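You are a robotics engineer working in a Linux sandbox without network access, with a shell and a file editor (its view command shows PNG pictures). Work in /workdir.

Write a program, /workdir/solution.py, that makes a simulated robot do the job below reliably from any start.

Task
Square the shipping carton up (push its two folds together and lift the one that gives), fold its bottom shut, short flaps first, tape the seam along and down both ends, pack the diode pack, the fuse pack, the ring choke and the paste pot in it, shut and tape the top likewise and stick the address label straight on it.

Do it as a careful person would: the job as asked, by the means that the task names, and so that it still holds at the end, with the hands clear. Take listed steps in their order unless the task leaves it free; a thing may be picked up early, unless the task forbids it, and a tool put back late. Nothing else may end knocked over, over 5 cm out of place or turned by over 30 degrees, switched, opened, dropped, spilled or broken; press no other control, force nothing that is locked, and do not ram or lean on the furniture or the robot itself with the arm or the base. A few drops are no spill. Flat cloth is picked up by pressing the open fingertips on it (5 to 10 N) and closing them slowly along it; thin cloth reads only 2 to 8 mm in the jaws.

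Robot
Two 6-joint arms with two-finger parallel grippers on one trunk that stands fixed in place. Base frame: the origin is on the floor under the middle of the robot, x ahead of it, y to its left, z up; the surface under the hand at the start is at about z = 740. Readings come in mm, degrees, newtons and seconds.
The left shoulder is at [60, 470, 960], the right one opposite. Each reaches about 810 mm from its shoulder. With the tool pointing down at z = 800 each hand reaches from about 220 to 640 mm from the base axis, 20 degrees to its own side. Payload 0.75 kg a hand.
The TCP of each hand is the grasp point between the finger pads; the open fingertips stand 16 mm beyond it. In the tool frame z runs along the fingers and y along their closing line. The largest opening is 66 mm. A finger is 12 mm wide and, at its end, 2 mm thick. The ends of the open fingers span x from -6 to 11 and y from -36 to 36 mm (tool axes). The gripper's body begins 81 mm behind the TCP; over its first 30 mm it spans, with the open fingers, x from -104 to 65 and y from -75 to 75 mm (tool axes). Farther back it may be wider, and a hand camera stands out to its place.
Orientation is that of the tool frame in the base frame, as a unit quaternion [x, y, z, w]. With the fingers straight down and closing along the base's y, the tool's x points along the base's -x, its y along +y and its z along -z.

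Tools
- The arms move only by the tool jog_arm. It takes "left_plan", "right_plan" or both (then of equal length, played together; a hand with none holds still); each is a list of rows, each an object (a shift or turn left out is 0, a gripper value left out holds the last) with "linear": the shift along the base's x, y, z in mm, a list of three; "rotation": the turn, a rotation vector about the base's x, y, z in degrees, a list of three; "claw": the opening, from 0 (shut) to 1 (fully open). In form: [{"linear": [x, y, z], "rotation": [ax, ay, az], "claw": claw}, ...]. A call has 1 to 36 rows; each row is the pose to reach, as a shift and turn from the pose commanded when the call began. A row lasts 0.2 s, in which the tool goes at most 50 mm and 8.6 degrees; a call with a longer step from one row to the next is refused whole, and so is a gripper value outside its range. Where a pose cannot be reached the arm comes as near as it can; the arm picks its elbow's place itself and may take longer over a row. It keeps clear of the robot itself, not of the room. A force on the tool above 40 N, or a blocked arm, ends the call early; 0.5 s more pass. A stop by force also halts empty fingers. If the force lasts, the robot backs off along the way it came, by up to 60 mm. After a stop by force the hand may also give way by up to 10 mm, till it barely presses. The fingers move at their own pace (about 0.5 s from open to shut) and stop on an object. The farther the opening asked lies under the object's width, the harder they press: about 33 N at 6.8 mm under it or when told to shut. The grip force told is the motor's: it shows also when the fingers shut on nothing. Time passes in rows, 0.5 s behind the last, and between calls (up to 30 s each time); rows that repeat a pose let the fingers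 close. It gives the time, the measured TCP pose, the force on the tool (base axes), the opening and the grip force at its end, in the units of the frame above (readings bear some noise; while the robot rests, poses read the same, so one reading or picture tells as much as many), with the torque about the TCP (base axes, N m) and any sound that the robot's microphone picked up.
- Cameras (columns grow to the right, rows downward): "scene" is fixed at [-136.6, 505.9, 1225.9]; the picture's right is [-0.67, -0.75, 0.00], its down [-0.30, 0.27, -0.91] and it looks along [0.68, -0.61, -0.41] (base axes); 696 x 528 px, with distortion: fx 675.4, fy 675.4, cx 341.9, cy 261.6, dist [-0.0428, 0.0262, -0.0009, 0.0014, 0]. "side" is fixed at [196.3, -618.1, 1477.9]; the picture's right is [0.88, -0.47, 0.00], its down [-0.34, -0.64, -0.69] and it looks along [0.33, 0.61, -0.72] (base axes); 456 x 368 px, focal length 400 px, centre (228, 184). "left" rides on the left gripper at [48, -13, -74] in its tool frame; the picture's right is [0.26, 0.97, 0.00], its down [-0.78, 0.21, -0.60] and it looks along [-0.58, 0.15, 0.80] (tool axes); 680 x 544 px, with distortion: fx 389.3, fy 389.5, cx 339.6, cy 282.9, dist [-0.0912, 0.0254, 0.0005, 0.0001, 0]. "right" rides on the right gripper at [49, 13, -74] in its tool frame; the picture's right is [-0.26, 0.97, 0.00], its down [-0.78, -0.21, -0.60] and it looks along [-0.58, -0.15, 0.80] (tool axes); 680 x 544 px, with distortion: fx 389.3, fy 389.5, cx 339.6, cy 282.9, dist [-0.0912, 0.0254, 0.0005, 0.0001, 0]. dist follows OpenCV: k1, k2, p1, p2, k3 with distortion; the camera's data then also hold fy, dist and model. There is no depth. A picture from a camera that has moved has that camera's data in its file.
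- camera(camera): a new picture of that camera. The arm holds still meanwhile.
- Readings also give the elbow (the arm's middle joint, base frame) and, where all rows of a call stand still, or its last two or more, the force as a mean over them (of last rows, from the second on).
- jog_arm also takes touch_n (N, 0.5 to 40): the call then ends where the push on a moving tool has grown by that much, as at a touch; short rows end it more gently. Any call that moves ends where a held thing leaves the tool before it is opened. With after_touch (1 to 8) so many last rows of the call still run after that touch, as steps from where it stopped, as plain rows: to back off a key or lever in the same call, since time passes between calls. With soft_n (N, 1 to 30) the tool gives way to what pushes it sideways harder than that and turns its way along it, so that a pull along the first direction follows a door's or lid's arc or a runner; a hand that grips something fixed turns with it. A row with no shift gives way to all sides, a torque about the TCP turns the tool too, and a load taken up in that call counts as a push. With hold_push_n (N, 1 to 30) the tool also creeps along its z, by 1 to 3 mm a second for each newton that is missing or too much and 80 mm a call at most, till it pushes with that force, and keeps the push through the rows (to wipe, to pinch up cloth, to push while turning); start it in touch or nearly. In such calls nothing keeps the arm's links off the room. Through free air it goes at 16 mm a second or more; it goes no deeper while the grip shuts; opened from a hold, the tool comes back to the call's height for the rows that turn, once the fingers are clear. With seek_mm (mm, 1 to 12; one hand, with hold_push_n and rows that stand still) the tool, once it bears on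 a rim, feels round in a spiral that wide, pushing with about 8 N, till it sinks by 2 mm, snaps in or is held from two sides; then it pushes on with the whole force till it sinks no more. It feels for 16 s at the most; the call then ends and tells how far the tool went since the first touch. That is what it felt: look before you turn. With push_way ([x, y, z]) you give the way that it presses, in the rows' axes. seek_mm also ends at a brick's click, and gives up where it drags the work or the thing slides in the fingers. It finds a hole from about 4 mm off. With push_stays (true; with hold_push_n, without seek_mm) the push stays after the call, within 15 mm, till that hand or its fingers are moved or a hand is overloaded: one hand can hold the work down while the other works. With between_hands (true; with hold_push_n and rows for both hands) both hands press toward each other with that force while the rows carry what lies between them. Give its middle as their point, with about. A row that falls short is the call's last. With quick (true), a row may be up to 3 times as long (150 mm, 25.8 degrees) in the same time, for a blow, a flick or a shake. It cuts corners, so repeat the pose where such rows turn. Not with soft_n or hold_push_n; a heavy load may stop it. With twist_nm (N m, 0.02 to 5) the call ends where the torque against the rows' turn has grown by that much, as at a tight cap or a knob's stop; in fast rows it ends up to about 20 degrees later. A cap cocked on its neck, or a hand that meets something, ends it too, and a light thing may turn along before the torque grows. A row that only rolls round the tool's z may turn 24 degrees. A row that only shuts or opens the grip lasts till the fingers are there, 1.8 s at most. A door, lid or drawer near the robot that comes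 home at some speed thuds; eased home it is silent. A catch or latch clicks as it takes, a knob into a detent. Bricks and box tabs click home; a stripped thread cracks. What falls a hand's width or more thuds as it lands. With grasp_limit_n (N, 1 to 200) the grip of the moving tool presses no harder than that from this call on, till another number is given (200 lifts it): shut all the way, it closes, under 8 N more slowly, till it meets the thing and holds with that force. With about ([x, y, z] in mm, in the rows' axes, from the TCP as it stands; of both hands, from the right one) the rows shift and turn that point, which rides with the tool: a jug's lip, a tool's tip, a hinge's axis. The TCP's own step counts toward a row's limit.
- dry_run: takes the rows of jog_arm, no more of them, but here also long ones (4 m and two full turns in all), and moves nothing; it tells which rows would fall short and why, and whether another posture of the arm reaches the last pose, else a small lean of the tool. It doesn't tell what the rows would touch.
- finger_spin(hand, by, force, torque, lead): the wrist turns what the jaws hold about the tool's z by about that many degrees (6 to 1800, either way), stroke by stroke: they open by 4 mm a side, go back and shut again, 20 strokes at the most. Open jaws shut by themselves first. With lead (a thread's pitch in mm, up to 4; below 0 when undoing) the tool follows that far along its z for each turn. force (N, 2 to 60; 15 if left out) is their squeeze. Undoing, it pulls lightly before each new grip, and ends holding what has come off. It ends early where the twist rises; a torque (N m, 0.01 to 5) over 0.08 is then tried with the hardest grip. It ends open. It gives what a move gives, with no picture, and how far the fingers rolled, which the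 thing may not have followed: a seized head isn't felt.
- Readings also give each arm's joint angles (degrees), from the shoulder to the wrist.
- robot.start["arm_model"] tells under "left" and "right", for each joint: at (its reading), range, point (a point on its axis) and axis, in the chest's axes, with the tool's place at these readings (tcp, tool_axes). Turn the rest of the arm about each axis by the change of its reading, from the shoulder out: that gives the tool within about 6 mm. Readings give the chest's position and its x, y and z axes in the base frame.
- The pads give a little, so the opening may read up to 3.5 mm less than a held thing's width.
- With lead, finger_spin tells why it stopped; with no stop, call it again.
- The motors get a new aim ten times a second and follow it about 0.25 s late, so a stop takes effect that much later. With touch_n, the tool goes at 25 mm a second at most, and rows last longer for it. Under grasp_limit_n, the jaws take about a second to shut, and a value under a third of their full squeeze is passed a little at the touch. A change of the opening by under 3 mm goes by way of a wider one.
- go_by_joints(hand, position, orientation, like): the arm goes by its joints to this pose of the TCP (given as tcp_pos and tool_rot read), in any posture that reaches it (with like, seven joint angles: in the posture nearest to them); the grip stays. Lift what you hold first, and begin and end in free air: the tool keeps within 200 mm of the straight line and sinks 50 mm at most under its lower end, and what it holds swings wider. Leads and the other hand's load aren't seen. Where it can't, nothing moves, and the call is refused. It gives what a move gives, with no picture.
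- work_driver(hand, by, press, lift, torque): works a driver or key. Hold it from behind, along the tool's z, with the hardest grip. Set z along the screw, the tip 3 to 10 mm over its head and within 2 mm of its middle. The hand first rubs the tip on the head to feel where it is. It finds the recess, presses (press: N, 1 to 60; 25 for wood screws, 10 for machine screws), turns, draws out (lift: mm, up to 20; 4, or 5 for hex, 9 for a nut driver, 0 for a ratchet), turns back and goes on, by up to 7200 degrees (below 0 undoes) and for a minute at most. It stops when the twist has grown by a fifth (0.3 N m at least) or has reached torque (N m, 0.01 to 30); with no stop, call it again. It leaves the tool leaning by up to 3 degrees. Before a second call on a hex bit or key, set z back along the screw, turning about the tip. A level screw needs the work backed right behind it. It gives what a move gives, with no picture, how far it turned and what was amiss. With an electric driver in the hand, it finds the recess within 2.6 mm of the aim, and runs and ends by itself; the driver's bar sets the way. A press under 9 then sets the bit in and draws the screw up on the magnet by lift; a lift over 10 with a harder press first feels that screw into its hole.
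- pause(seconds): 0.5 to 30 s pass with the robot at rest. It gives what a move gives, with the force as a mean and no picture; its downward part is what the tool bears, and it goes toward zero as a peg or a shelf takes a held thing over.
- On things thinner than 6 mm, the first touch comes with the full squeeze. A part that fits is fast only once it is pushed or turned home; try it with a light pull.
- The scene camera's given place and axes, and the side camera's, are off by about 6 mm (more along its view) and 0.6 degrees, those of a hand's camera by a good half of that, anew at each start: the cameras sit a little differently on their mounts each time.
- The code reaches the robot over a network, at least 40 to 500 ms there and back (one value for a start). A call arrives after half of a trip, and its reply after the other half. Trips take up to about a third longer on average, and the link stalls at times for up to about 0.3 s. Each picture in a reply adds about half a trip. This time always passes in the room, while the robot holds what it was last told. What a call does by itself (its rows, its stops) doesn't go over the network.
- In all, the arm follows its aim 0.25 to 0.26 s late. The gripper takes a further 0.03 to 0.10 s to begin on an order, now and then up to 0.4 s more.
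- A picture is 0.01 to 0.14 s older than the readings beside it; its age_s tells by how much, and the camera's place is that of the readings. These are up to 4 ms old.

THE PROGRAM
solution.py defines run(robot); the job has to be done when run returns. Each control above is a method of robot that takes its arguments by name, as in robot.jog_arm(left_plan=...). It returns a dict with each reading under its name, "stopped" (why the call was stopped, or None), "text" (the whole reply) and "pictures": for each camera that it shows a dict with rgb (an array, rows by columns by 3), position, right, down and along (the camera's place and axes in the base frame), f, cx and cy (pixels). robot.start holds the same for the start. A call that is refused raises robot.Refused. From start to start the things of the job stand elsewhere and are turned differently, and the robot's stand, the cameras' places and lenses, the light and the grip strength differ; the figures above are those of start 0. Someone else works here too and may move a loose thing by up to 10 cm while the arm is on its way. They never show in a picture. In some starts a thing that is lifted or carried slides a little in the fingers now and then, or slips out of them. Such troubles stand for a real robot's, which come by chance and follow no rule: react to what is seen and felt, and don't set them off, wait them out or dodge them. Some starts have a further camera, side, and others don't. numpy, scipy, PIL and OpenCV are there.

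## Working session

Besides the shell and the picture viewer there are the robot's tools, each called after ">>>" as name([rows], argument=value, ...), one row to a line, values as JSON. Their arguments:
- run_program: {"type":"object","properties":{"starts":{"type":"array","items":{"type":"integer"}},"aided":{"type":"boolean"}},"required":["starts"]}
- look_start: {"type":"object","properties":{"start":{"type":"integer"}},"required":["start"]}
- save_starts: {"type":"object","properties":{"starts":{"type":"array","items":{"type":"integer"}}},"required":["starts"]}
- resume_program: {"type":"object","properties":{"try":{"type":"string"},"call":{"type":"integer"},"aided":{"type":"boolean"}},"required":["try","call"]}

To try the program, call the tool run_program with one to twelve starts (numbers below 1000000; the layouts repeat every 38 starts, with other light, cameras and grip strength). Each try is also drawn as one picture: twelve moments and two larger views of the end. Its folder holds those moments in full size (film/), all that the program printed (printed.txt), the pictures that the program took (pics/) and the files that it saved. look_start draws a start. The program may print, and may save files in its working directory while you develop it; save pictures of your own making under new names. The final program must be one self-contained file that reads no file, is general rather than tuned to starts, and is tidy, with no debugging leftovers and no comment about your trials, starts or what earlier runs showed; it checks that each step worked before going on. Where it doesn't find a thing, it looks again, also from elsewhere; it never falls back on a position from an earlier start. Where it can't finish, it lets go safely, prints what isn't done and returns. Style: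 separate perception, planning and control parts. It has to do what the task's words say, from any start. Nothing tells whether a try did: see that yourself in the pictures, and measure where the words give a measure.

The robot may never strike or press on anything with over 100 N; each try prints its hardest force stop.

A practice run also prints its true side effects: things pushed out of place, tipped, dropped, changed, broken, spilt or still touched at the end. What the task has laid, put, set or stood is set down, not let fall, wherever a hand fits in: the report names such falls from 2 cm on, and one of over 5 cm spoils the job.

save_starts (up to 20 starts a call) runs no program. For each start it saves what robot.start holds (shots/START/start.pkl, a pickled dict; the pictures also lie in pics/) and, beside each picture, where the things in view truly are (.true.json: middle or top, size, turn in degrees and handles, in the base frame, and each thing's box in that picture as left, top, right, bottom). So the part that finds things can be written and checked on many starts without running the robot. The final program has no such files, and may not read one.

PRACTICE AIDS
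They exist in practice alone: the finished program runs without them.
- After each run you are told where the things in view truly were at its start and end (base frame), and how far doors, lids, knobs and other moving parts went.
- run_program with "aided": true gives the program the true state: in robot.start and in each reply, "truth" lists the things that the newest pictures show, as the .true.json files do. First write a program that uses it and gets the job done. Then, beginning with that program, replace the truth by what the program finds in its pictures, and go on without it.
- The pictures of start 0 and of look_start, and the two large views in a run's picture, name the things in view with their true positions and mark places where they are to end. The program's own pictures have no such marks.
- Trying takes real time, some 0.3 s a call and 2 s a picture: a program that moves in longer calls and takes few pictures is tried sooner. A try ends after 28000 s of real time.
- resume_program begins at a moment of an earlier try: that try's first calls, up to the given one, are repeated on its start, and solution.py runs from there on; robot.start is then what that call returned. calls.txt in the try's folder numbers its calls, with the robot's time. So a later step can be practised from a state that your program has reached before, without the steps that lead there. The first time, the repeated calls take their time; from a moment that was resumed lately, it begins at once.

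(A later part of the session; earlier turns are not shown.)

```bash
cd /workdir; wc prog/*; sed -n 1,420p prog/f_job.py
```

```text
   211    918   6943 prog/a_geometry.py
   265   1538  11559 prog/b_models.py
   434   2700  22715 prog/c_perception.py
   169   1000   8249 prog/d_planning.py
   753   4972  36989 prog/d_stages.py
   245   1355  11790 prog/e_control.py
   868   4308  42394 prog/f_job.py
  2945  16791 140639 total
from e_control import *


# ======================================================================================
# The job. Every step looks, plans, acts and checks, and can be begun again from any state.
# ======================================================================================

REST = (20, -20, 120, 0, 70, 20)
CALIBRATION_POSTURES = {
    'left': ((50, 34, 76, -86, 25, -122), (51, 32, 71, -15, 49, 25), (66, 44, 76, -100, 72, -11), (56, 43, 68, -72, 40, 74),
             (51, 16, 82, 14, 26, 121), (29, -32, 134, 48, 27, 21), (80, 1, 135, -90, 63, 12)),
    'right': ((64, 37, 84, -82, 68, -112), (47, 29, 73, -55, 62, -12), (58, 42, 69, -65, 51, 120), (35, 25, 72, 10, 63, 24),
              (-6, 2, 111, 73, 48, 64), (44, -35, 154, -77, 22, 5), (65, -29, 144, -107, 35, -111))}
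VIEWPOINTS = ((0, 1), (35, 0.9), (-35, 1.25), (10, 1.6), (60, 1.1))    # swing round the thing, and share of the distance
GOOD_FIT, TRIES = 0.5, 5
NO_PUSH = wrench()


class Moved(Trouble):
    """A thing is no longer where it was seen."""


class Eyes:
    """Takes the cameras to the things and keeps the scene up to date."""

    def __init__(self, rig, scene):
        self.rig, self.scene = rig, scene
        self.other_states = ()
        self.filled = 0.15

    def look(self, hand, point, swing=0, elevation=52, distance=340, steady=False):
        """A list with one view of the point, or an empty one if the camera cannot get there."""
        rig = self.rig
        plan = plan_look(self.scene, hand, rig[hand].mount, rig[OTHER[hand]].balls(), point,
                         toward_shoulder(hand, point) + swing, elevation, distance, steady)
        if plan.score < 0 or rig[hand].held:
            return []
        rig.travel(hand, plan.tools[hand](), FULL_GAP, hold=2)
        return [rig.picture(hand)]

    def find(self, name, near, hands, reach=130, swing=180, rise=0, distance=340, wanted=2, views=()):
        """The frame of a rigid thing, and the views that showed it."""
        views = list(views)
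        for (side, far), hand in zip(VIEWPOINTS, itertools.cycle(hands)):
            views += self.look(hand, apply(near, LOOKS[name].centre), side, 66, distance * far)
            frame, quality = locate(views[-2:], name, near, reach, swing, rise)
            if quality > LOOKS[name].good_fit:
                if len(views) >= wanted:
                    return frame, views
                near = frame
        raise Trouble(f'the {name} was not found')

    def confirm(self, hand, name, frame):
        """Looks once more from where the hand stands, just before it takes the thing."""
        found, quality = locate([self.rig.picture(hand)], name, frame, 0)
        if quality < 0.6 * LOOKS[name].good_fit or np.linalg.norm(apply(found, LOOKS[name].centre) - apply(frame, LOOKS[name].centre)) > 9:
            raise Moved(f'the {name} is not where it was seen')

    def see_carton(self, hands=HANDS, flaps=()):
        """Finds the carton anew; returns the views."""
        scene = self.scene
        for swing, far in VIEWPOINTS[:4]:
            views = [view for hand in hands for view in self.look(hand, scene.carton.middle, swing, 52, 420 * far)]
            fits = [locate_carton(views, state, flaps) for state in (scene.carton, *self.other_states)]
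            carton, quality = max(fits, key=lambda found: found[1])
            if quality > GOOD_FIT:
                scene.carton, self.other_states = carton, ()
                return views
        raise Trouble('the carton was not found')

    def see_inside(self, name):
        """Whether a look from above shows the good in its place in the carton, or more on its floor than the last look did."""
        carton = self.scene.carton
        views = self.look('right', carton.middle, 0, 90, 280, steady=True)
        if not views:
            raise Trouble('the camera cannot look into the carton')
        slot, floor = (share_of(views, other_than_board, apply(carton.frame, patch(middle, half, GOODS[name][2] - SHORT_HINGE)))
                       for middle, half in ((SLOTS[name], (18, 18)), ((0, 0), (80, 56))))
        inside = slot > 0.3 or floor > self.filled + 0.03
        self.filled = floor if inside else self.filled
        return inside

    def confirm_carton(self, *hands):
        if any(disagreement(self.rig.picture(hand), self.scene.carton, self.scene.edge) > 0.1 for hand in hands):
            raise Moved('the carton is not where it was seen')


class Job:
    def __init__(self, robot):
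        self.scene = Scene()
        self.rig = Rig(robot, self.scene)
        self.eyes = Eyes(self.rig, self.scene)
        self.tries = 0
        self.wary = True
        self.gun_home = self.feeder_home = None
        self.taped = self.label_laid = False

    def stages(self):
        def closing(end):
            return [(f'folding the short {end} flaps', self.fold_short_flaps),
                    (f'folding the long {end} flaps', self.fold_long_flaps), (f'taping the {end}', self.tape)]

        return [('calibrating the cameras', self.calibrate), ('finding the things', self.survey),
                ('making room', self.make_room), ('opening the carton', self.open_carton), ('squaring the carton', self.overbend),
                ('standing the carton up', self.stand_up), *closing('bottom'), ('turning the carton over', self.turn_over),
                *((f'packing the {name}', functools.partial(self.pack, name)) for name in GOODS),
                *closing('top'), ('sticking the label on', self.stick_label), ('putting the label feeder back', self.restore_feeder)]

    def attempt(self, stage):
        """Does a step; after trouble the hands are drawn back, the carton is found anew and it is tried again."""
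        self.tries, surprises = 0, 0
        for attempt in itertools.count():
            self.wary = surprises < 2
            try:
                if attempt:
                    self.recover()
                return stage()
            except Moved as trouble:
                print(trouble)
                surprises += 1
            except (Trouble, self.rig.robot.Refused) as trouble:
                print(trouble)
                self.tries += 1
                if self.tries >= TRIES:
                    raise Trouble(trouble) from trouble

    # ---- Common moves

    def rest(self, *hands):
        for hand in hands:
            self.rig.travel(hand, REST)

    def approach(self, poses, gaps, back=STANDOFF, check=True):
        """Brings the hands along their fingers to poses by the carton, after a last look at it."""
        for hand, tool in poses.items():
            self.rig.travel(hand, backed(tool, back), gaps[hand], hold=1)
        if check and self.wary:
            self.eyes.confirm_carton(*poses)
        self.rig.move(step=15, hold=1, **poses)
        self.rig.settle(*poses)

    def leave(self, *hands, back=STANDOFF):
        self.rig.move(step=15, pushes=dict.fromkeys(hands, NO_PUSH), **{hand: backed(self.rig[hand].goal, back) for hand in hands})

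    def lift_off(self, hand, shift):
        """Eases a downward push before the hand rises, so that it drags nothing along."""
        goal = self.rig[hand].goal
        self.rig.move(step=4, pushes={hand: NO_PUSH}, **{hand: shifted(goal, 12 * Z)})
        self.rig.move(step=12, **{hand: shifted(goal, shift)})

    def withdraw(self):
        """Frees the hands from whatever they touch. The gun is put back while the left hand still holds the carton."""
        rig = self.rig
        for hand in HANDS[::-1]:
            arm = rig[hand]
            if arm.held and not holds(arm):
                self.scene.lose(arm.held[0], arm.tool @ inverse(arm.held[1]))
                arm.release()
            arm.ease()
            if not arm.held:
                rig.stay(3, gaps={hand: min(arm.gap + 14, FULL_GAP) if arm.gap > arm.opening + 1 else arm.opening})
            for _ in range(4):
                goal = plan_retreat(self.scene, hand, arm.goal, arm.opening, arm.load, rig[OTHER[hand]].balls())
                if goal is None:
                    break
                rig.move(step=12, **{hand: goal})
            if arm.held and arm.held[0] == 'gun':
                self.return_gun()

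    def recover(self):
        self.withdraw()
        carton = self.scene.carton
        if carton is not None and self.scene.gun is not None:
            self.eyes.see_carton(flaps=(2, 3) if carton.standing else ())

    def give_up(self):
        """Sets down what the hands hold and takes them away."""
        self.withdraw()
        for hand in HANDS:
            if self.rig[hand].held:
                self.set_aside(hand)
        self.rest(*HANDS)
        self.restore_feeder()

    # ---- Getting to know the room

    def calibrate(self):
        rig, views = self.rig, {hand: [] for hand in HANDS}
        self.rest('right')
        for hand in HANDS:
            for posture in CALIBRATION_POSTURES[hand]:
                rig.travel(hand, posture + rig.rng.uniform(-1, 1, 6) * (3, 0, 0, 6, 6, 12) * (self.tries > 0), hold=3)
                views[hand].append(rig.picture(hand))
            self.rest(hand)
        found, spots, doubt = calibrate(views['left'] + views['right'])
        if doubt > 0.6:
            raise Trouble('the pictures do not agree')
        self.scene.card = find_card(spots, self.scene.table)
        for hand in HANDS:
            rig[hand].recalibrate(*found[hand], table_tint(views[hand]))

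    def find_feeder(self, reach=120):
        """Finds the feeder by its label, or by its own outline once that is gone; returns the views."""
        scene = self.scene
        if scene.label is None:
            scene.feeder, views = self.eyes.find('feeder', scene.feeder, ('left',), 40, 20, distance=380)
        else:
            scene.label, views = self.eyes.find('label', scene.label, ('left',), reach, 50, 3, 300)
            scene.feeder = scene.label @ pose(None, (30, 0, -FEEDER_SIZE[2]))
        return views

    def survey(self):
        scene, eyes = self.scene, self.eyes
        scene.label = flat_pose(350, 130, scene.table + FEEDER_SIZE[2], 0)
        views = self.find_feeder(200)
        scene.table = scene.feeder[2, 3]
        scene.tray, over_tray = eyes.find('tray', flat_pose(575, 190, scene.table, 0), ('left',), 170)
        for name in GOODS:
            near = shifted(scene.tray, TRAY_FLOOR * Z)
            frame, quality = locate(over_tray, name, near, 95)
            scene.goods[name] = frame if quality > LOOKS[name].good_fit else eyes.find(name, near, ('left',), 110, distance=260)[0]
        middle, over_carton = eyes.find('flat carton', flat_pose(460, -160, scene.table, -90), HANDS, 180, distance=420)
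        gun, over_gun = eyes.find('gun', flat_pose(625, -540, scene.table + GUN_HALF, 0), ('right',), 180, 40, distance=400)
        scene.edge = find_edge(views + over_carton + over_gun, scene.table)
        scene.carton, scene.gun = flat_carton(giving_way(over_carton, middle)), gun

    # ---- Making room

    def shove_feeder(self, shift):
        rig, scene = self.rig, self.scene
        plan = plan_shove(scene, shift)
        if plan.score < 0:
            raise Trouble('the label feeder is out of reach')
        (hand, tool), = plan.tools.items()
        self.rest(OTHER[hand])
        self.approach(plan.poses(0, 15), {hand: FULL_GAP}, 30, check=False)
        rig.move(step=5, **{hand: tool(0, 0)})
        rig.stay(3, pushes={hand: FEEDER_DRAG * unit(shift)})
        parts = int(np.linalg.norm(shift) / 50) + 1
        for part in range(parts):
            rig.move(step=8, **{hand: tool((part + 1) / parts, 0)})
            if apart(rig[hand].tool, rig[hand].goal)[0] > 35:
                raise Trouble('the label feeder does not slide')
            scene.shift_feeder(shift / parts)
        rig.move(step=8, pushes={hand: NO_PUSH}, **{hand: tool(1, 25)})
        self.leave(hand, back=30)
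        self.rest('right')
        self.find_feeder()

    def make_room(self):
        """Slides the label feeder aside if it stands in the left hand's way."""
        if self.tries:
            self.find_feeder()
        shift = room_shift(self.scene)
        if shift is not None:
            self.feeder_home = self.scene.feeder if self.feeder_home is None else self.feeder_home
            self.shove_feeder(shift)

    def restore_feeder(self):
        scene, home = self.scene, self.feeder_home
        if home is not None:
            self.find_feeder()
            self.bring(functools.partial(yielding_scores, home=home), grid((400, 460, 520), (-170, -230), (0, -45)))
            for tolerated in (15, 15, 22, 30, 35):
                if apart(scene.feeder, home)[0] > tolerated:
                    self.shove_feeder(next_shift(scene.feeder, home))
            distance, angle = apart(scene.feeder, home)
            if distance > 42 or angle > 27:
                raise Trouble('the label feeder is not back in its place')
        self.rest(*HANDS)

    # ---- Moving the carton

    def bring(self, scores, seeds):
        """Moves the carton until it stands where scores(scene, carton) are good."""
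        scene = self.scene
        for moving in (3, 6, 9, 12, 12, 12):
            start = scene.carton
            score, goal = best_place(start, seeds, lambda there: itertools.chain(scores(scene, there), reaching_scores(scene, start, there)), moving)
            if score < 0:
                raise Trouble('there is no room for the carton')
            if goal is start:
                return start
            self.drag(goal) if start.skew < 45 else self.draw(goal) if start.pinchable else self.carry(goal)
            self.eyes.see_carton()
            seeds = [(*goal.middle[:2], yaw_of(goal.frame))]
        raise Trouble('the carton does not go where it is led')

    def drag(self, goal):
        """Slides the flat carton toward the goal: with both hands, or without a turn with the right one alone."""
        rig, scene = self.rig, self.scene
        _, way = best_slide(scene, scene.carton, goal)
        straight = slides(scene.carton, scene.carton.moved(goal.middle - scene.carton.middle, 0))[0]
        for way, hands in [(way[:count], HANDS) for count in (7, 5, 3)] + [(straight[:count], ('right',)) for count in (7, 5, 3)]:
            plan = plan_drag(scene, way, hands)
            if min(plan.score, passage(scene, way)) > 0:
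                break
        else:
            raise Trouble('the flat carton is out of reach')
        self.approach({hand: shifted(tool, 12 * Z) for hand, tool in plan.poses(way[0]).items()}, dict.fromkeys(hands, 0))
        rig.move(step=5, hold=2, pushes=dict.fromkeys(hands, -11 * Z), **plan.poses(way[0]))
        for before, after in itertools.pairwise(way[::2]):
            goals = plan.poses(after)
            rig.stay(2, pushes={hand: 5 * unit((goals[hand] - plan.tools[hand](before))[:3, 3] + 1e-6 * Z) - 11 * Z for hand in hands})
            rig.move(step=8, hold=1, **goals)
        scene.carton = way[-1]
        rig.move(step=6, pushes=dict.fromkeys(hands, NO_PUSH), **{hand: shifted(rig[hand].tool, 12 * Z) for hand in hands})
        self.leave(*hands)

    def draw(self, goal):
        """Leads the open carton by one of its flaps."""
        rig, scene = self.rig, self.scene
        start = scene.carton
        _, way = best_way(scene, start, goal)
        plan = plan_pinch(scene, way)
        if plan.score < 0:
            raise Trouble('no hand can lead the carton there')
        (hand, tool), = plan.tools.items()
        self.rest(OTHER[hand])
        self.approach(plan.poses(start), {hand: 30})
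        rig.stay(4, gaps={hand: 0})
        if rig[hand].gap < 0.8:
            rig.stay(2, gaps={hand: 30})
            raise Trouble('the fingers missed the flap')
        self.eyes.other_states = (start, goal)
        rig.move(step=14, turning=4, **{hand: [shifted(tool(carton), 2 * Z) for carton in way]})
        rig.move(hold=2, **{hand: tool(goal)})
        scene.carton = goal
        rig.stay(3, gaps={hand: 26})
        self.leave(hand)

    def carry(self, goal):
        """Takes the carton between both hands to the goal."""
        rig, scene = self.rig, self.scene
        start = scene.carton
        plan, way = plan_carry(scene, start, goal), carry_way(scene, start, goal)
        if plan.score < 0:
            raise Trouble('the hands cannot carry the carton there')
        grip, *_ = squeeze_frame(start, goal)

        def squeeze(carton):
            across = (carton.frame @ grip)[:3, 0]
            return {hand: -SIDE[hand] * 7 * across for hand in HANDS}

        self.approach(plan.poses(start, 20), dict.fromkeys(HANDS, 0), 30)
        rig.move(step=8, **plan.poses(start, 0))
        rig.stay(4, pushes=squeeze(start))
        self.eyes.other_states = (start, goal)
        for part in (way[1:6], way[6:10], way[10:-1]):
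            rig.move(step=12, pushes=squeeze(part[-1]), **plan.ways([(carton, 0) for carton in part]))
            scene.carton = min((start, goal), key=lambda state: apart(state.frame, part[-1].frame)[1])
        rig.move(step=4, hold=2, **plan.poses(goal.at(shifted(goal.frame, -2 * Z)), 0))
        scene.carton = goal
        rig.move(step=6, pushes=dict.fromkeys(HANDS, NO_PUSH), **plan.poses(goal, 20))
        self.leave(*HANDS, back=30)

    # ---- Squaring up

    def open_carton(self):
        rig, scene = self.rig, self.scene
        if scene.carton.skew > 12:
            return
        scene.carton = replace(scene.carton, skew=FLAT)
        carton = self.bring(squaring_scores, grid((400, 450, 500), (-90, -150, -210, -270), (-90, -70, -110)))
        plan, along = plan_opening(scene, carton), carton.footing()[:3, 0]
        self.approach({hand: shifted(tool, Z * (scene.table + 6 - lowest(tool))) for hand, tool in plan.poses(FLAT, 12).items()},
                      dict.fromkeys(HANDS, 0), 30)
        rig.feel_down(*HANDS)
        level = {hand: lowest(rig[hand].tool) - scene.table for hand in HANDS}
        level['right'] += (0, 1.2, -1, 2, 0)[self.tries]

        def poses(skew, out):
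            return {hand: shifted(tool, Z * (level[hand] - (hand == 'left'))) for hand, tool in plan.poses(skew, out).items()}

        def pushes(force):
            return {'left': 0.75 * force * along, 'right': -force * along}

        def span():
            return np.linalg.norm(apply(rig['left'].tool, FINGERTIP) - apply(rig['right'].tool, FINGERTIP))

        force = (17, 17, 19, 19, 15)[self.tries]
        rig.move(step=4, hold=1, **poses(FLAT, 9))
        rig.settle('right', within=0.8)
        rig.move(step=4, hold=1, **poses(FLAT, 0))
        rig.stay(8, pushes=pushes(force))
        flat_span = span()
        for skew in (10, 25):
            rig.move(step=5, hold=1, **poses(skew, 0))
        if span() > flat_span - 3.5:
            rig.move(step=8, **poses(FLAT, 0))
            rig.move(step=4, pushes=pushes(0), **poses(FLAT, 12))
            raise Trouble('the fold did not give')
        for skew, share in ((35, 0.85), (45, 0.68), (55, 0.45), (60, 0.35)):
            rig.move(step=8, pushes=pushes(share * force), **poses(skew, 0))
        rig.move(step=12, pushes=pushes(0), **{hand: [poses(45, 2)[hand], poses(20, 20)[hand]] for hand in HANDS})
        scene.table += (level['left'] + level['right']) / 2
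        scene.carton = replace(carton, skew=21).on(scene.table)
        self.leave(*HANDS, back=30)
        self.eyes.see_carton()
        if scene.carton.skew <= 12:
            raise Trouble('the carton fell flat again')

    def overbend(self):
        """Bends the walls past the square, so that they spring back to it."""
        rig, scene = self.rig, self.scene
        self.open_carton()
        carton = scene.carton
        if carton.skew < 85:
            plan = plan_overbend(scene, carton)
            if plan.score < GRAZING:
                raise Trouble('the hands cannot reach the opened carton')
            footing, wall = carton.footing(), plan.tools['right']
            first = max(10, carton.skew - 12)
            pin = plan.tools['left'](first, 165, BOARD)
            self.approach({'left': shifted(pin, 5 * Z), 'right': wall(first, 165, BOARD)}, dict.fromkeys(HANDS, 0), 35)
            rig.move(step=6, hold=1, pushes={'left': -14 * Z}, left=pin, right=wall(first, 150, BOARD))
            arc = [(angle, 133, max(BOARD, 20 - (angle - first - 10) / 3)) for angle in np.arange(first + 15, 136, 5)]
            rig.move(step=12, right=[wall(*station) for station in arc])
            rig.move(step=6, pushes={'right': -3 * footing[:3, :3] @ unit(X + Z)}, right=wall(141, 133, BOARD))
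            rig.wait(16)
```

```bash
cd /workdir; sed -n 420,870p prog/f_job.py
```

```text
            rig.wait(16)
            rig.move(step=12, pushes={'right': NO_PUSH}, right=[wall(angle, 133, BOARD) for angle in range(130, 70, -10)] + [wall(60, 150, 30)])
            scene.carton = replace(carton, skew=90)
            self.leave(*HANDS)
            self.eyes.see_carton()
        if scene.carton.skew < 85:
            raise Trouble('the carton is not square yet')

    def stand_up(self):
        scene = self.scene
        if scene.carton.lying:
            self.overbend()
            start = scene.carton
            _, goal = best_place(stood_up(scene, start, 430), grid((380, 430, 480), (-60, -120, -180), (-90, -70)),
                                 lambda there: itertools.chain(short_flap_scores(scene, there), reaching_scores(scene, start, there)), 0)
            self.draw(goal)
            self.eyes.see_carton()
        if not scene.carton.standing:
            raise Trouble('the carton does not stand on its flaps')

    def turn_over(self):
        """Two quarter turns, end over end."""
        scene = self.scene
        for _ in range(3):
            if scene.carton.frame[2, 2] < -0.5:
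                scene.carton = Carton(scene.carton.frame @ pose(rot_y(180)), up=UPRIGHT, down=SHUT)
                self.taped = False
            if scene.carton.up == UPRIGHT:
                return
            self.carry(plan_tumble(scene, scene.carton))
            self.eyes.see_carton()
        raise Trouble('the carton did not turn over')

    # ---- Folding

    def fold_short_flaps(self):
        rig, scene = self.rig, self.scene
        carton = self.bring(short_flap_scores, grid((380, 430, 480), (-60, -120, -180), (-90, -70, -110)))
        plan = plan_short_flaps(scene, carton)
        self.approach(plan.poses(0, 20), dict.fromkeys(HANDS, 0))
        rig.move(step=6, **plan.poses(0, 0))
        for first, last, force in ((0, 30, 2), (30, 60, 3), (60, 90, 4), (90, 120, 4), (120, 142.5, 4)):
            rig.move(pushes={hand: -force * carton.flap(SHORT_FLAP[hand], last)[:3, 0] for hand in HANDS},
                     **plan.ways([(angle, 0) for angle in np.arange(first + 7.5, last + 1, 7.5)]))
        rig.wait(12)
        rig.move(pushes=dict.fromkeys(HANDS, NO_PUSH), **plan.ways([(angle, 0) for angle in np.arange(135, 59, -7.5)]))
        scene.carton = replace(carton.skewed(90), up=(73, 73, 0, 0))
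        self.leave(*HANDS, back=60)
        self.eyes.see_carton(flaps=(0, 1))
        if min(scene.carton.up[:2]) < 30:
            raise Trouble('a short flap sprang back')
        scene.carton = replace(scene.carton, up=(73, 73, 0, 0))

    def fold_long_flap(self, hand, tool, forces, bracing):
        """Folds the hand's long flap flat, while the other hand bears down with the force bracing."""
        rig, carton, first = self.rig, self.scene.carton, 0
        rig.move(step=6, **{hand: tool(0)})
        for last, force in forces:
            normal = carton.flap(LONG_FLAP[hand], last)[:3, 0]
            rig.move(pushes={hand: -force * normal, OTHER[hand]: force * normal * (1, 1, 0) - bracing * Z},
                     **{hand: [tool(angle) for angle in np.arange(first + 7.5, last + 1, 7.5)], OTHER[hand]: rig[OTHER[hand]].goal})
            if apart(rig[hand].tool, rig[hand].goal)[0] > 20:
                raise Trouble('a long flap jams')
            first = last
        rig.stay(3, pushes={hand: -16 * Z})
        if uppermost(rig[hand].tool, rig[hand].gap) > carton.top + 12:
            raise Trouble('a long flap does not go down')

    def wedge_short_flaps(self, spread):
        """The right fingers spread between the edges of the short flaps and take them down."""
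        rig, arm = self.rig, self.rig['right']
        rig.move(step=12, hold=1, right=spread(47))
        rig.settle('right')
        rig.stay(3, gaps={'right': 54})
        for height, force in ((40, 7), (33, 10), (27, 10), (23, 10), (22, 14), (22, 18), (22, 21)):
            rig.move(step=3, hold=1, pushes={'right': -force * Z}, right=spread(height))
            tip = apply(inverse(self.scene.carton.frame) @ arm.tool, FINGERTIP)[2]
            if tip + wedge_depth(LENGTH - 2 * FLAP, arm.gap) < SHORT_HINGE - 0.5:
                return rig.move(hold=1, pushes={'right': -6 * Z}, right=spread(tip))
        raise Trouble('the short flaps do not go down')

    def fold_long_flaps(self):
        rig, scene = self.rig, self.scene
        if min(scene.carton.up[2:]) < 32:
            carton = self.bring(long_flap_scores, grid((370, 420, 470), (-70, -120, -170), (0, -20, 20)))
            first = plan_first_long_flap(scene, carton)
            spread, fold = functools.partial(first.tools['right'], 0, 0), first.tools['left']
            rig.travel('right', spread(130), 46)
            self.approach({'left': fold(0, 20)}, {'left': FULL_GAP})
            self.wedge_short_flaps(spread)
            self.fold_long_flap('left', lambda angle: fold(angle, 0), ((30, 3), (60, 4), (97.5, 10)), 3)
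            scene.carton = replace(carton, up=(90, 90, 90, 0))
            rig.stay(3, gaps={'right': 30}, pushes={'right': NO_PUSH})
            rig.move(right=spread(140))
            second = plan_second_long_flap(scene, carton, rig['left'].goal).tools['right']
            self.approach({'right': second(0, 20)}, {'right': 0}, check=False)
            self.fold_long_flap('right', lambda angle: second(angle, 0), ((15, 3), (30, 5), (60, 5), (97.5, 8)), 17)
            rig.wait(12)
            back = np.arange(90, 40, -7.5)
            rig.move(pushes=dict.fromkeys(HANDS, NO_PUSH), left=[fold(angle, 0) for angle in back], right=[second(angle, 0) for angle in back])
            scene.carton = replace(carton, up=(88, 88, 52, 52))
            self.leave(*HANDS, back=60)
            self.eyes.see_carton(flaps=(2, 3))
        if min(scene.carton.up[2:]) < 32:
            raise Trouble('a long flap sprang back')

    # ---- Taping

    def fetch_gun(self):
        rig, scene = self.rig, self.scene
        scene.gun, _ = self.eyes.find('gun', scene.gun, ('right',), swing=180 if self.gun_home is not None else 40, distance=330, wanted=1)
        plan = plan_raising(scene, scene.gun)
        if plan.score < 0:
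            raise Trouble('the gun cannot be raised where it lies')
        raised = plan.tools['right']
        rig.travel('right', backed(raised(0), 80), 44, hold=2)
        if self.wary:
            self.eyes.confirm('right', 'gun', scene.gun)
        rig.move(step=15, hold=1, right=backed(raised(0), 12))
        self.gun_home = scene.gun if self.gun_home is None else self.gun_home
        for setback in (0, 2, 4):
            rig.settle('right')
            rig.move(step=4, hold=1, right=shifted(raised(0), -setback * scene.gun[:3, 0]))
            rig.stay(5, gaps={'right': 0})
            if rig['right'].gap < HANDLE_GAP or setback == 4:
                break
            rig.stay(3, gaps={'right': 44})
            rig.move(step=6, hold=1, right=backed(rig['right'].goal, 12))
        self.close('right', 'gun', GUN_GRIP)
        for shares, force in ((np.arange(1, 7) / 16, 2), (np.arange(7, 17) / 16, 3)):
            rig.move(pushes={'right': force * Z}, right=[raised(share) for share in shares])
        hanging = shifted(raised(1), 45 * Z)
        rig.move(step=12, pushes={'right': gun_wrench(hanging, 0 * Z)}, right=hanging)
        self.check_hold(rig['right'])

    def return_gun(self):
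        rig, scene, arm = self.rig, self.scene, self.rig['right']
        raised = plan_raising(scene, self.gun_home).tools['right']
        over = shifted(raised(1), 45 * Z)
        if arm.goal[2, 3] > over[2, 3] - 20:
            rig.move(right=gun_way(scene, arm.goal, over, arm.load))
        upright = min(1, np.degrees(np.arcsin(-(arm.goal @ inverse(GUN_GRIP))[2, 0].clip(-1, 0))) / 88)
        for shares, force in ((np.linspace(upright, upright * 0.4, 10), 4), (np.linspace(upright * 0.4, 0, 7), 1)):
            rig.move(step=15, pushes={'right': force * Z}, right=[raised(share) for share in shares])
        rig.stay(4, gaps={'right': 44}, pushes={'right': NO_PUSH})
        arm.release()
        scene.gun = self.gun_home
        self.leave('right', back=80)
        scene.gun, _ = self.eyes.find('gun', scene.gun, ('right',), distance=330, wanted=1)
        distance, angle = apart(scene.gun, self.gun_home)
        if distance > 35 or angle > 20:
            raise Trouble('the gun is not back in its place')
        self.gun_home = None

    def press_top(self, spot, gap, force):
        """The left hand comes down on the long flaps and keeps them shut."""
        self.rig.travel('left', shifted(spot, 30 * Z), gap, hold=1)
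        self.rig.move(step=6, hold=3, pushes={'left': -force * Z}, left=spot)
        self.check_shut('left')

    def check_shut(self, hand):
        if lowest(self.rig[hand].tool) > self.scene.carton.top + 9:
            raise Trouble('the long flaps do not lie flat')

    def shut_seam(self):
        """The right hand shuts the long flaps, and the left one takes them over."""
        rig, scene, carton = self.rig, self.scene, self.scene.carton
        spot = plan_pressing(scene, carton, plan_taping(scene, carton), False).tools['left']()
        right = plan_shutting(scene, carton, spot).tools['right']
        self.rest('left')
        rig.travel('right', right(70), FULL_GAP, hold=1)
        if self.wary:
            self.eyes.confirm_carton('right')
        rig.settle('right')
        rig.move(step=6, hold=3, pushes={'right': -20 * Z}, right=right(0))
        self.check_shut('right')
        scene.carton = replace(carton, up=SHUT)
        self.press_top(spot, FULL_GAP, 22)
        rig.move(step=10, pushes={'right': NO_PUSH}, right=[right(0), right(70)])

    def roll_tape(self):
        rig, scene, arm = self.rig, self.scene, self.rig['right']
        carton = scene.carton
        taping, ahead = plan_taping(scene, carton), seam_frame(carton)[:3, 0]
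        gun = taping.tools['right']

        def roll(force, *stations, step=5, hold=0):
            rig.move(step, 3, hold, pushes={'right': gun_wrench(gun(*stations[-1]), force)}, right=[gun(*station) for station in stations])
            self.check_hold(arm)

        def press(way, force, *station):
            """Returns the push that makes the roller bear on an end wall with that force; much more would twist the gun."""
            push = 4.0
            for _ in range(6):
                roll(push * way, station, step=3, hold=2)
                lack = force - roller_force(arm.tool, arm.moment, way)
                if lack < (0.8 if 'rip' in rig.heard else 0.3):
                    break
                push += min(lack, 2.5)
            return push * way

        def lay(force, station):
            """Rolls on to the station; tells whether tape was heard to be laid."""
            heard = len(rig.heard)
            roll(force, station, step=4)
            if 'snap' in rig.heard:
                raise Trouble('the tape tore')
            return 'rip' in rig.heard[heard:]

        def height():
            return (inverse(seam_frame(carton)) @ arm.tool @ inverse(GUN_GRIP))[2, 3]

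        def lay_top(*spots):
            """The roller is aimed at the height where it rests, and lower if the tape does not stick."""
            for along, share in spots:
                station = (along, height(), share)
                if not any(lay(-force * Z, station) for force in (13, 18, 23)):
                    raise Trouble('the tape does not stick to the flaps')

        def lay_near_end(force):
            """Rolls down the near wall until the tape is long enough, or is cut."""
            sag = np.clip(-9 - height(), -10, 10)
            roll(0 * Z, (131, sag - 19, 1))
            rig.heard = ''
            push = press(-ahead, force, 116, sag - 19, 1)
            for depth in (29, 39, 48):
                roll(push if 'rip' in rig.heard else push - depth / 25 * ahead, (116, sag - depth, 1), step=4)
                if 'snap' in rig.heard:
                    break
            if 'rip' not in rig.heard or height() > -33:
                raise Trouble('the tape does not take on the near end')
            if 'snap' in rig.heard:
                roll(0 * Z, (140, sag - depth, 1), (150, -30, 0.3), step=12)
            else:
                roll(-2 * ahead, (116, sag - depth, 0.3))
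                roll(0 * Z, (150, -30, 0.3), step=12)

        rig.move(right=gun_way(scene, arm.goal, gun(-140, -40, 0, 110), arm.load))
        rig.heard = ''
        for force in (5.1, 5.6):
            roll(0 * Z, (-135, -40, 0), step=20, hold=1)
            rig.settle('right')
            if lay(press(ahead, force, -116, -40, 0), (-116, -8, 0)):
                break
        else:
            raise Trouble('the tape does not take on the far end')
        roll(0 * Z, (-119, -4, 0), (-114, 22, 0), (-92, 20, 0), step=4)
        roll(-13 * Z, (-92, 8, 0), step=3, hold=2)
        lay_top((-50, 0), (-5, 0))
        self.lift_off('left', 50 * Z + 10 * ahead)
        self.press_top(plan_pressing(scene, carton, taping, True).tools['left'](), 0, 20)
        lay_top((45, 0.05), (94, 0.1))
        roll(0 * Z, (100, 20, 0.1), step=3)
        roll(0 * Z, (118, 22, 1), (131, 9, 1), (131, -9, 1), step=6, hold=1)
        lay_near_end(force)
        roll(0 * Z, (170, 60, 0.1), step=15)

    def tape(self):
        rig, scene = self.rig, self.scene
        if not self.taped:
            self.fold_long_flaps()
            self.bring(taping_scores, grid((370, 420), (-70, -120, -170), (0,)))
            self.shut_seam()
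            self.eyes.see_carton(('right',))
            self.fetch_gun()
            self.roll_tape()
            self.taped = True
            self.lift_off('left', 50 * Z)
        elif self.gun_home is not None:
            self.fetch_gun()
        if rig['right'].held:
            self.return_gun()
        views = self.eyes.see_carton(flaps=(2, 3))
        if min(scene.carton.up[2:]) < 75 or share_of(views, tape_colour, apply(seam_frame(scene.carton), np.outer(np.linspace(-90, 90, 40), X))) < 0.85:
            self.taped = False
            raise Trouble('the seam is not taped shut')
        scene.carton = replace(scene.carton, up=SHUT)

    # ---- Packing

    def close(self, hand, name, grip):
        """Shuts the jaws on a thing, which from then on rides with the hand."""
        arm = self.rig[hand]
        self.rig.stay(5, gaps={hand: 0})
        arm.hold(name, grip)
        if not holds(arm):
            arm.release()
            self.rig.stay(3, gaps={hand: FULL_GAP})
            raise Trouble(f'the fingers missed the {name}')
        self.scene.take(name)

    @staticmethod
    def check_hold(arm):
        if not holds(arm):
            raise Trouble(f'the {arm.held[0]} slipped from the fingers')

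    def find_good(self, hand, name):
        """Looks for the good where it was, on the tray or on the bench."""
        scene = self.scene
        frame = scene.goods[name]
        for reach in (125, 30):
            frame[2, 3] = scene.floor_at(frame[:3, 3])
            frame, _ = self.eyes.find(name, frame, (hand,), reach, distance=240, wanted=1)
            if scene.floor_at(frame[:3, 3]) == frame[2, 3]:
                break
        scene.goods[name] = frame

    def take(self, hand, name, grips):
        rig, scene = self.rig, self.scene
        plan, grip = plan_taking(scene, hand, name, scene.goods[name], grips)
        if plan.score < GRAZING:
            raise Trouble(f'the {name} is out of reach')
        tool = plan.tools[hand]
        rig.travel(hand, backed(tool(0), 55), taking_gap(name), hold=2)
        if self.wary:
            self.eyes.confirm(hand, name, scene.goods[name])
        rig.settle(hand)
        rig.move(step=10, hold=1, **{hand: tool(0)})
        rig.settle(hand)
        self.close(hand, name, grip)
        rig.move(step=12, **{hand: tool(50)})
        self.check_hold(rig[hand])

    def set_aside(self, hand):
        """Sets the held thing down where both hands can reach it."""
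        rig, scene, arm = self.rig, self.scene, self.rig[hand]
        name, grip = arm.held
        plan = plan_handover(scene, name, [(0, grip)], hand)
        if plan.score < 0:
            raise Trouble(f'there is no room to set the {name} down')
        tool = plan.tools[hand]
        rig.travel(hand, tool(50))
        rig.move(step=8, hold=2, **{hand: tool(-2)})
        self.check_hold(arm)
        rig.stay(4, gaps={hand: taking_gap(name)})
        arm.release()
        scene.lose(name, tool(0) @ inverse(grip))
        self.leave(hand, back=55)

    def fetch_good(self, name):
        """Gets the good into the right hand, by way of the left one if it lies too far off."""
        rig, scene, grips = self.rig, self.scene, [(0, packing_grip(name))]
        if not rig['left'].held:
            self.bring(functools.partial(packing_scores, names=list(scene.goods)), grid((400, 460, 520), (-220, -280, -340), (0, -45, -90)))
            if plan_taking(scene, 'right', name, scene.goods[name], grips)[0].score < 5:
                self.rest('right')
                self.find_good('left', name)
                self.take('left', name, handover_grips(scene, name))
        if rig['left'].held:
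            self.set_aside('left')
        self.rest('left')
        self.find_good('right', name)
        self.take('right', name, grips)

    def put_in(self, name):
        rig, arm = self.rig, self.rig['right']
        plan = plan_placing(self.scene, self.scene.carton, name)
        if plan.score < 0:
            self.set_aside('right')
            raise Trouble('the hand cannot reach into the carton')
        tool = plan.tools['right']
        rig.travel('right', tool(170), hold=2)
        if self.wary:
            self.eyes.confirm_carton('right')
        rig.settle('right')
        rig.move(step=12, hold=1, right=tool(36))
        rig.move(step=6, turning=3, hold=2, right=[tool(16), tool(0)])
        self.check_hold(arm)
        rig.stay(4, gaps={'right': GOODS[name][1] + 7})
        arm.release()
        rig.move(step=12, turning=4, right=[tool(16), tool(36), tool(170)])

    def pack(self, name):
        rig, scene = self.rig, self.scene
        if name in scene.goods and scene.carton.covers(scene.goods[name][:3, 3]):
            scene.take(name)
        if name in scene.goods or rig['left'].held:
            self.fetch_good(name)
        if rig['right'].held:
            self.put_in(name)
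        self.eyes.see_carton(('right',))
        if not self.eyes.see_inside(name):
            scene.lose(name, shifted(scene.carton.frame, 150 * Y))
            raise Trouble(f'the {name} is not in the carton')

    # ---- Labelling

    def peel_label(self):
        rig, scene = self.rig, self.scene
        self.find_feeder()
        plan = plan_peeling(scene)
        if plan.score < 0:
            raise Trouble('the label is out of reach')
        tool = plan.tools['left']()
        rig.travel('left', backed(tool, 45), 26, hold=2)
        if self.wary:
            self.eyes.confirm('left', 'label', scene.label)
        rig.move(step=6, hold=1, left=tool)
        rig.settle('left')
        self.close('left', 'label', inverse(scene.label) @ tool)
        rig.move(step=10, left=[shifted(tool, 20 * Z - 5 * scene.feeder[:3, 0]), shifted(tool, 80 * Z), shifted(tool, 170 * Z)])

    def stick_label(self):
        rig, scene = self.rig, self.scene
        if not self.label_laid:
            if not rig['left'].held:
                if plan_peeling(scene).score < 0:
                    self.restore_feeder()
                self.bring(labelling_scores, grid((380, 430, 480), (-70, -130, -190), (0, -25, -50)))
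                self.rest('right')
                self.peel_label()
            plan = plan_laying(scene, scene.carton)
            lay, dab = (lambda *station: plan.tools['left'](station, None)), (lambda *spot: plan.tools['right'](None, spot))
            rig.travel('right', dab(70, -70, 60), 0, hold=1)
            rig.move(left=[shifted(lay(-40, 110, 40), 50 * Z), lay(-20, 110, 40)])
            if self.wary:
                self.eyes.confirm_carton('right')
            rig.settle('left')
            rig.move(step=5, hold=2, left=[lay(*station) for station in ((-12, 76, 40), (-22, 58, 38), (-34, 35, 36), (-41, 15, 35), (-42, 7, 35))])
            rig.move(step=10, right=[dab(40, 0, 30), dab(40, 0, 1)])
            rig.stay(4, pushes={'right': -8 * Z})
            rig.stay(4, gaps={'left': 10})
            rig['left'].release()
            self.label_laid = True
            rig.move(step=4, left=lay(-75, 14, 35))
            rig.move(left=lay(-110, 70, 35))
            for last, spot in itertools.pairwise(((40, 0), (0, 0), (-44, 0), (-44, 25), (-44, -25), (0, -25), (44, -25), (44, 25), (0, 25))):
                rig.move(step=12, pushes={'right': NO_PUSH}, right=dab(*last, 14))
                rig.move(step=12, right=[dab(*spot, 14), dab(*spot, 2)])
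                rig.move(hold=2, pushes={'right': -6 * Z}, right=dab(*spot, 0))
            rig.move(step=12, pushes={'right': NO_PUSH}, right=dab(*spot, 60))
        views = self.eyes.see_carton()
        found, quality = locate(views, 'label', label_place(scene.carton), 60, 40)
        if quality < GOOD_FIT or abs(wrap(yaw_of(found) - yaw_of(scene.carton.frame), 180)) > 10:
            raise Trouble('the label does not sit straight on the carton')


def run(robot):
    job = Job(robot)
    stages = job.stages()
    for index, (name, stage) in enumerate(stages):
        try:
            job.attempt(stage)
        except Trouble:
            print('Not done:', ', '.join(name for name, _ in stages[index:]))
            with contextlib.suppress(Trouble, robot.Refused):
                job.give_up()
            return
    print('The carton is packed, taped and labelled.')
```

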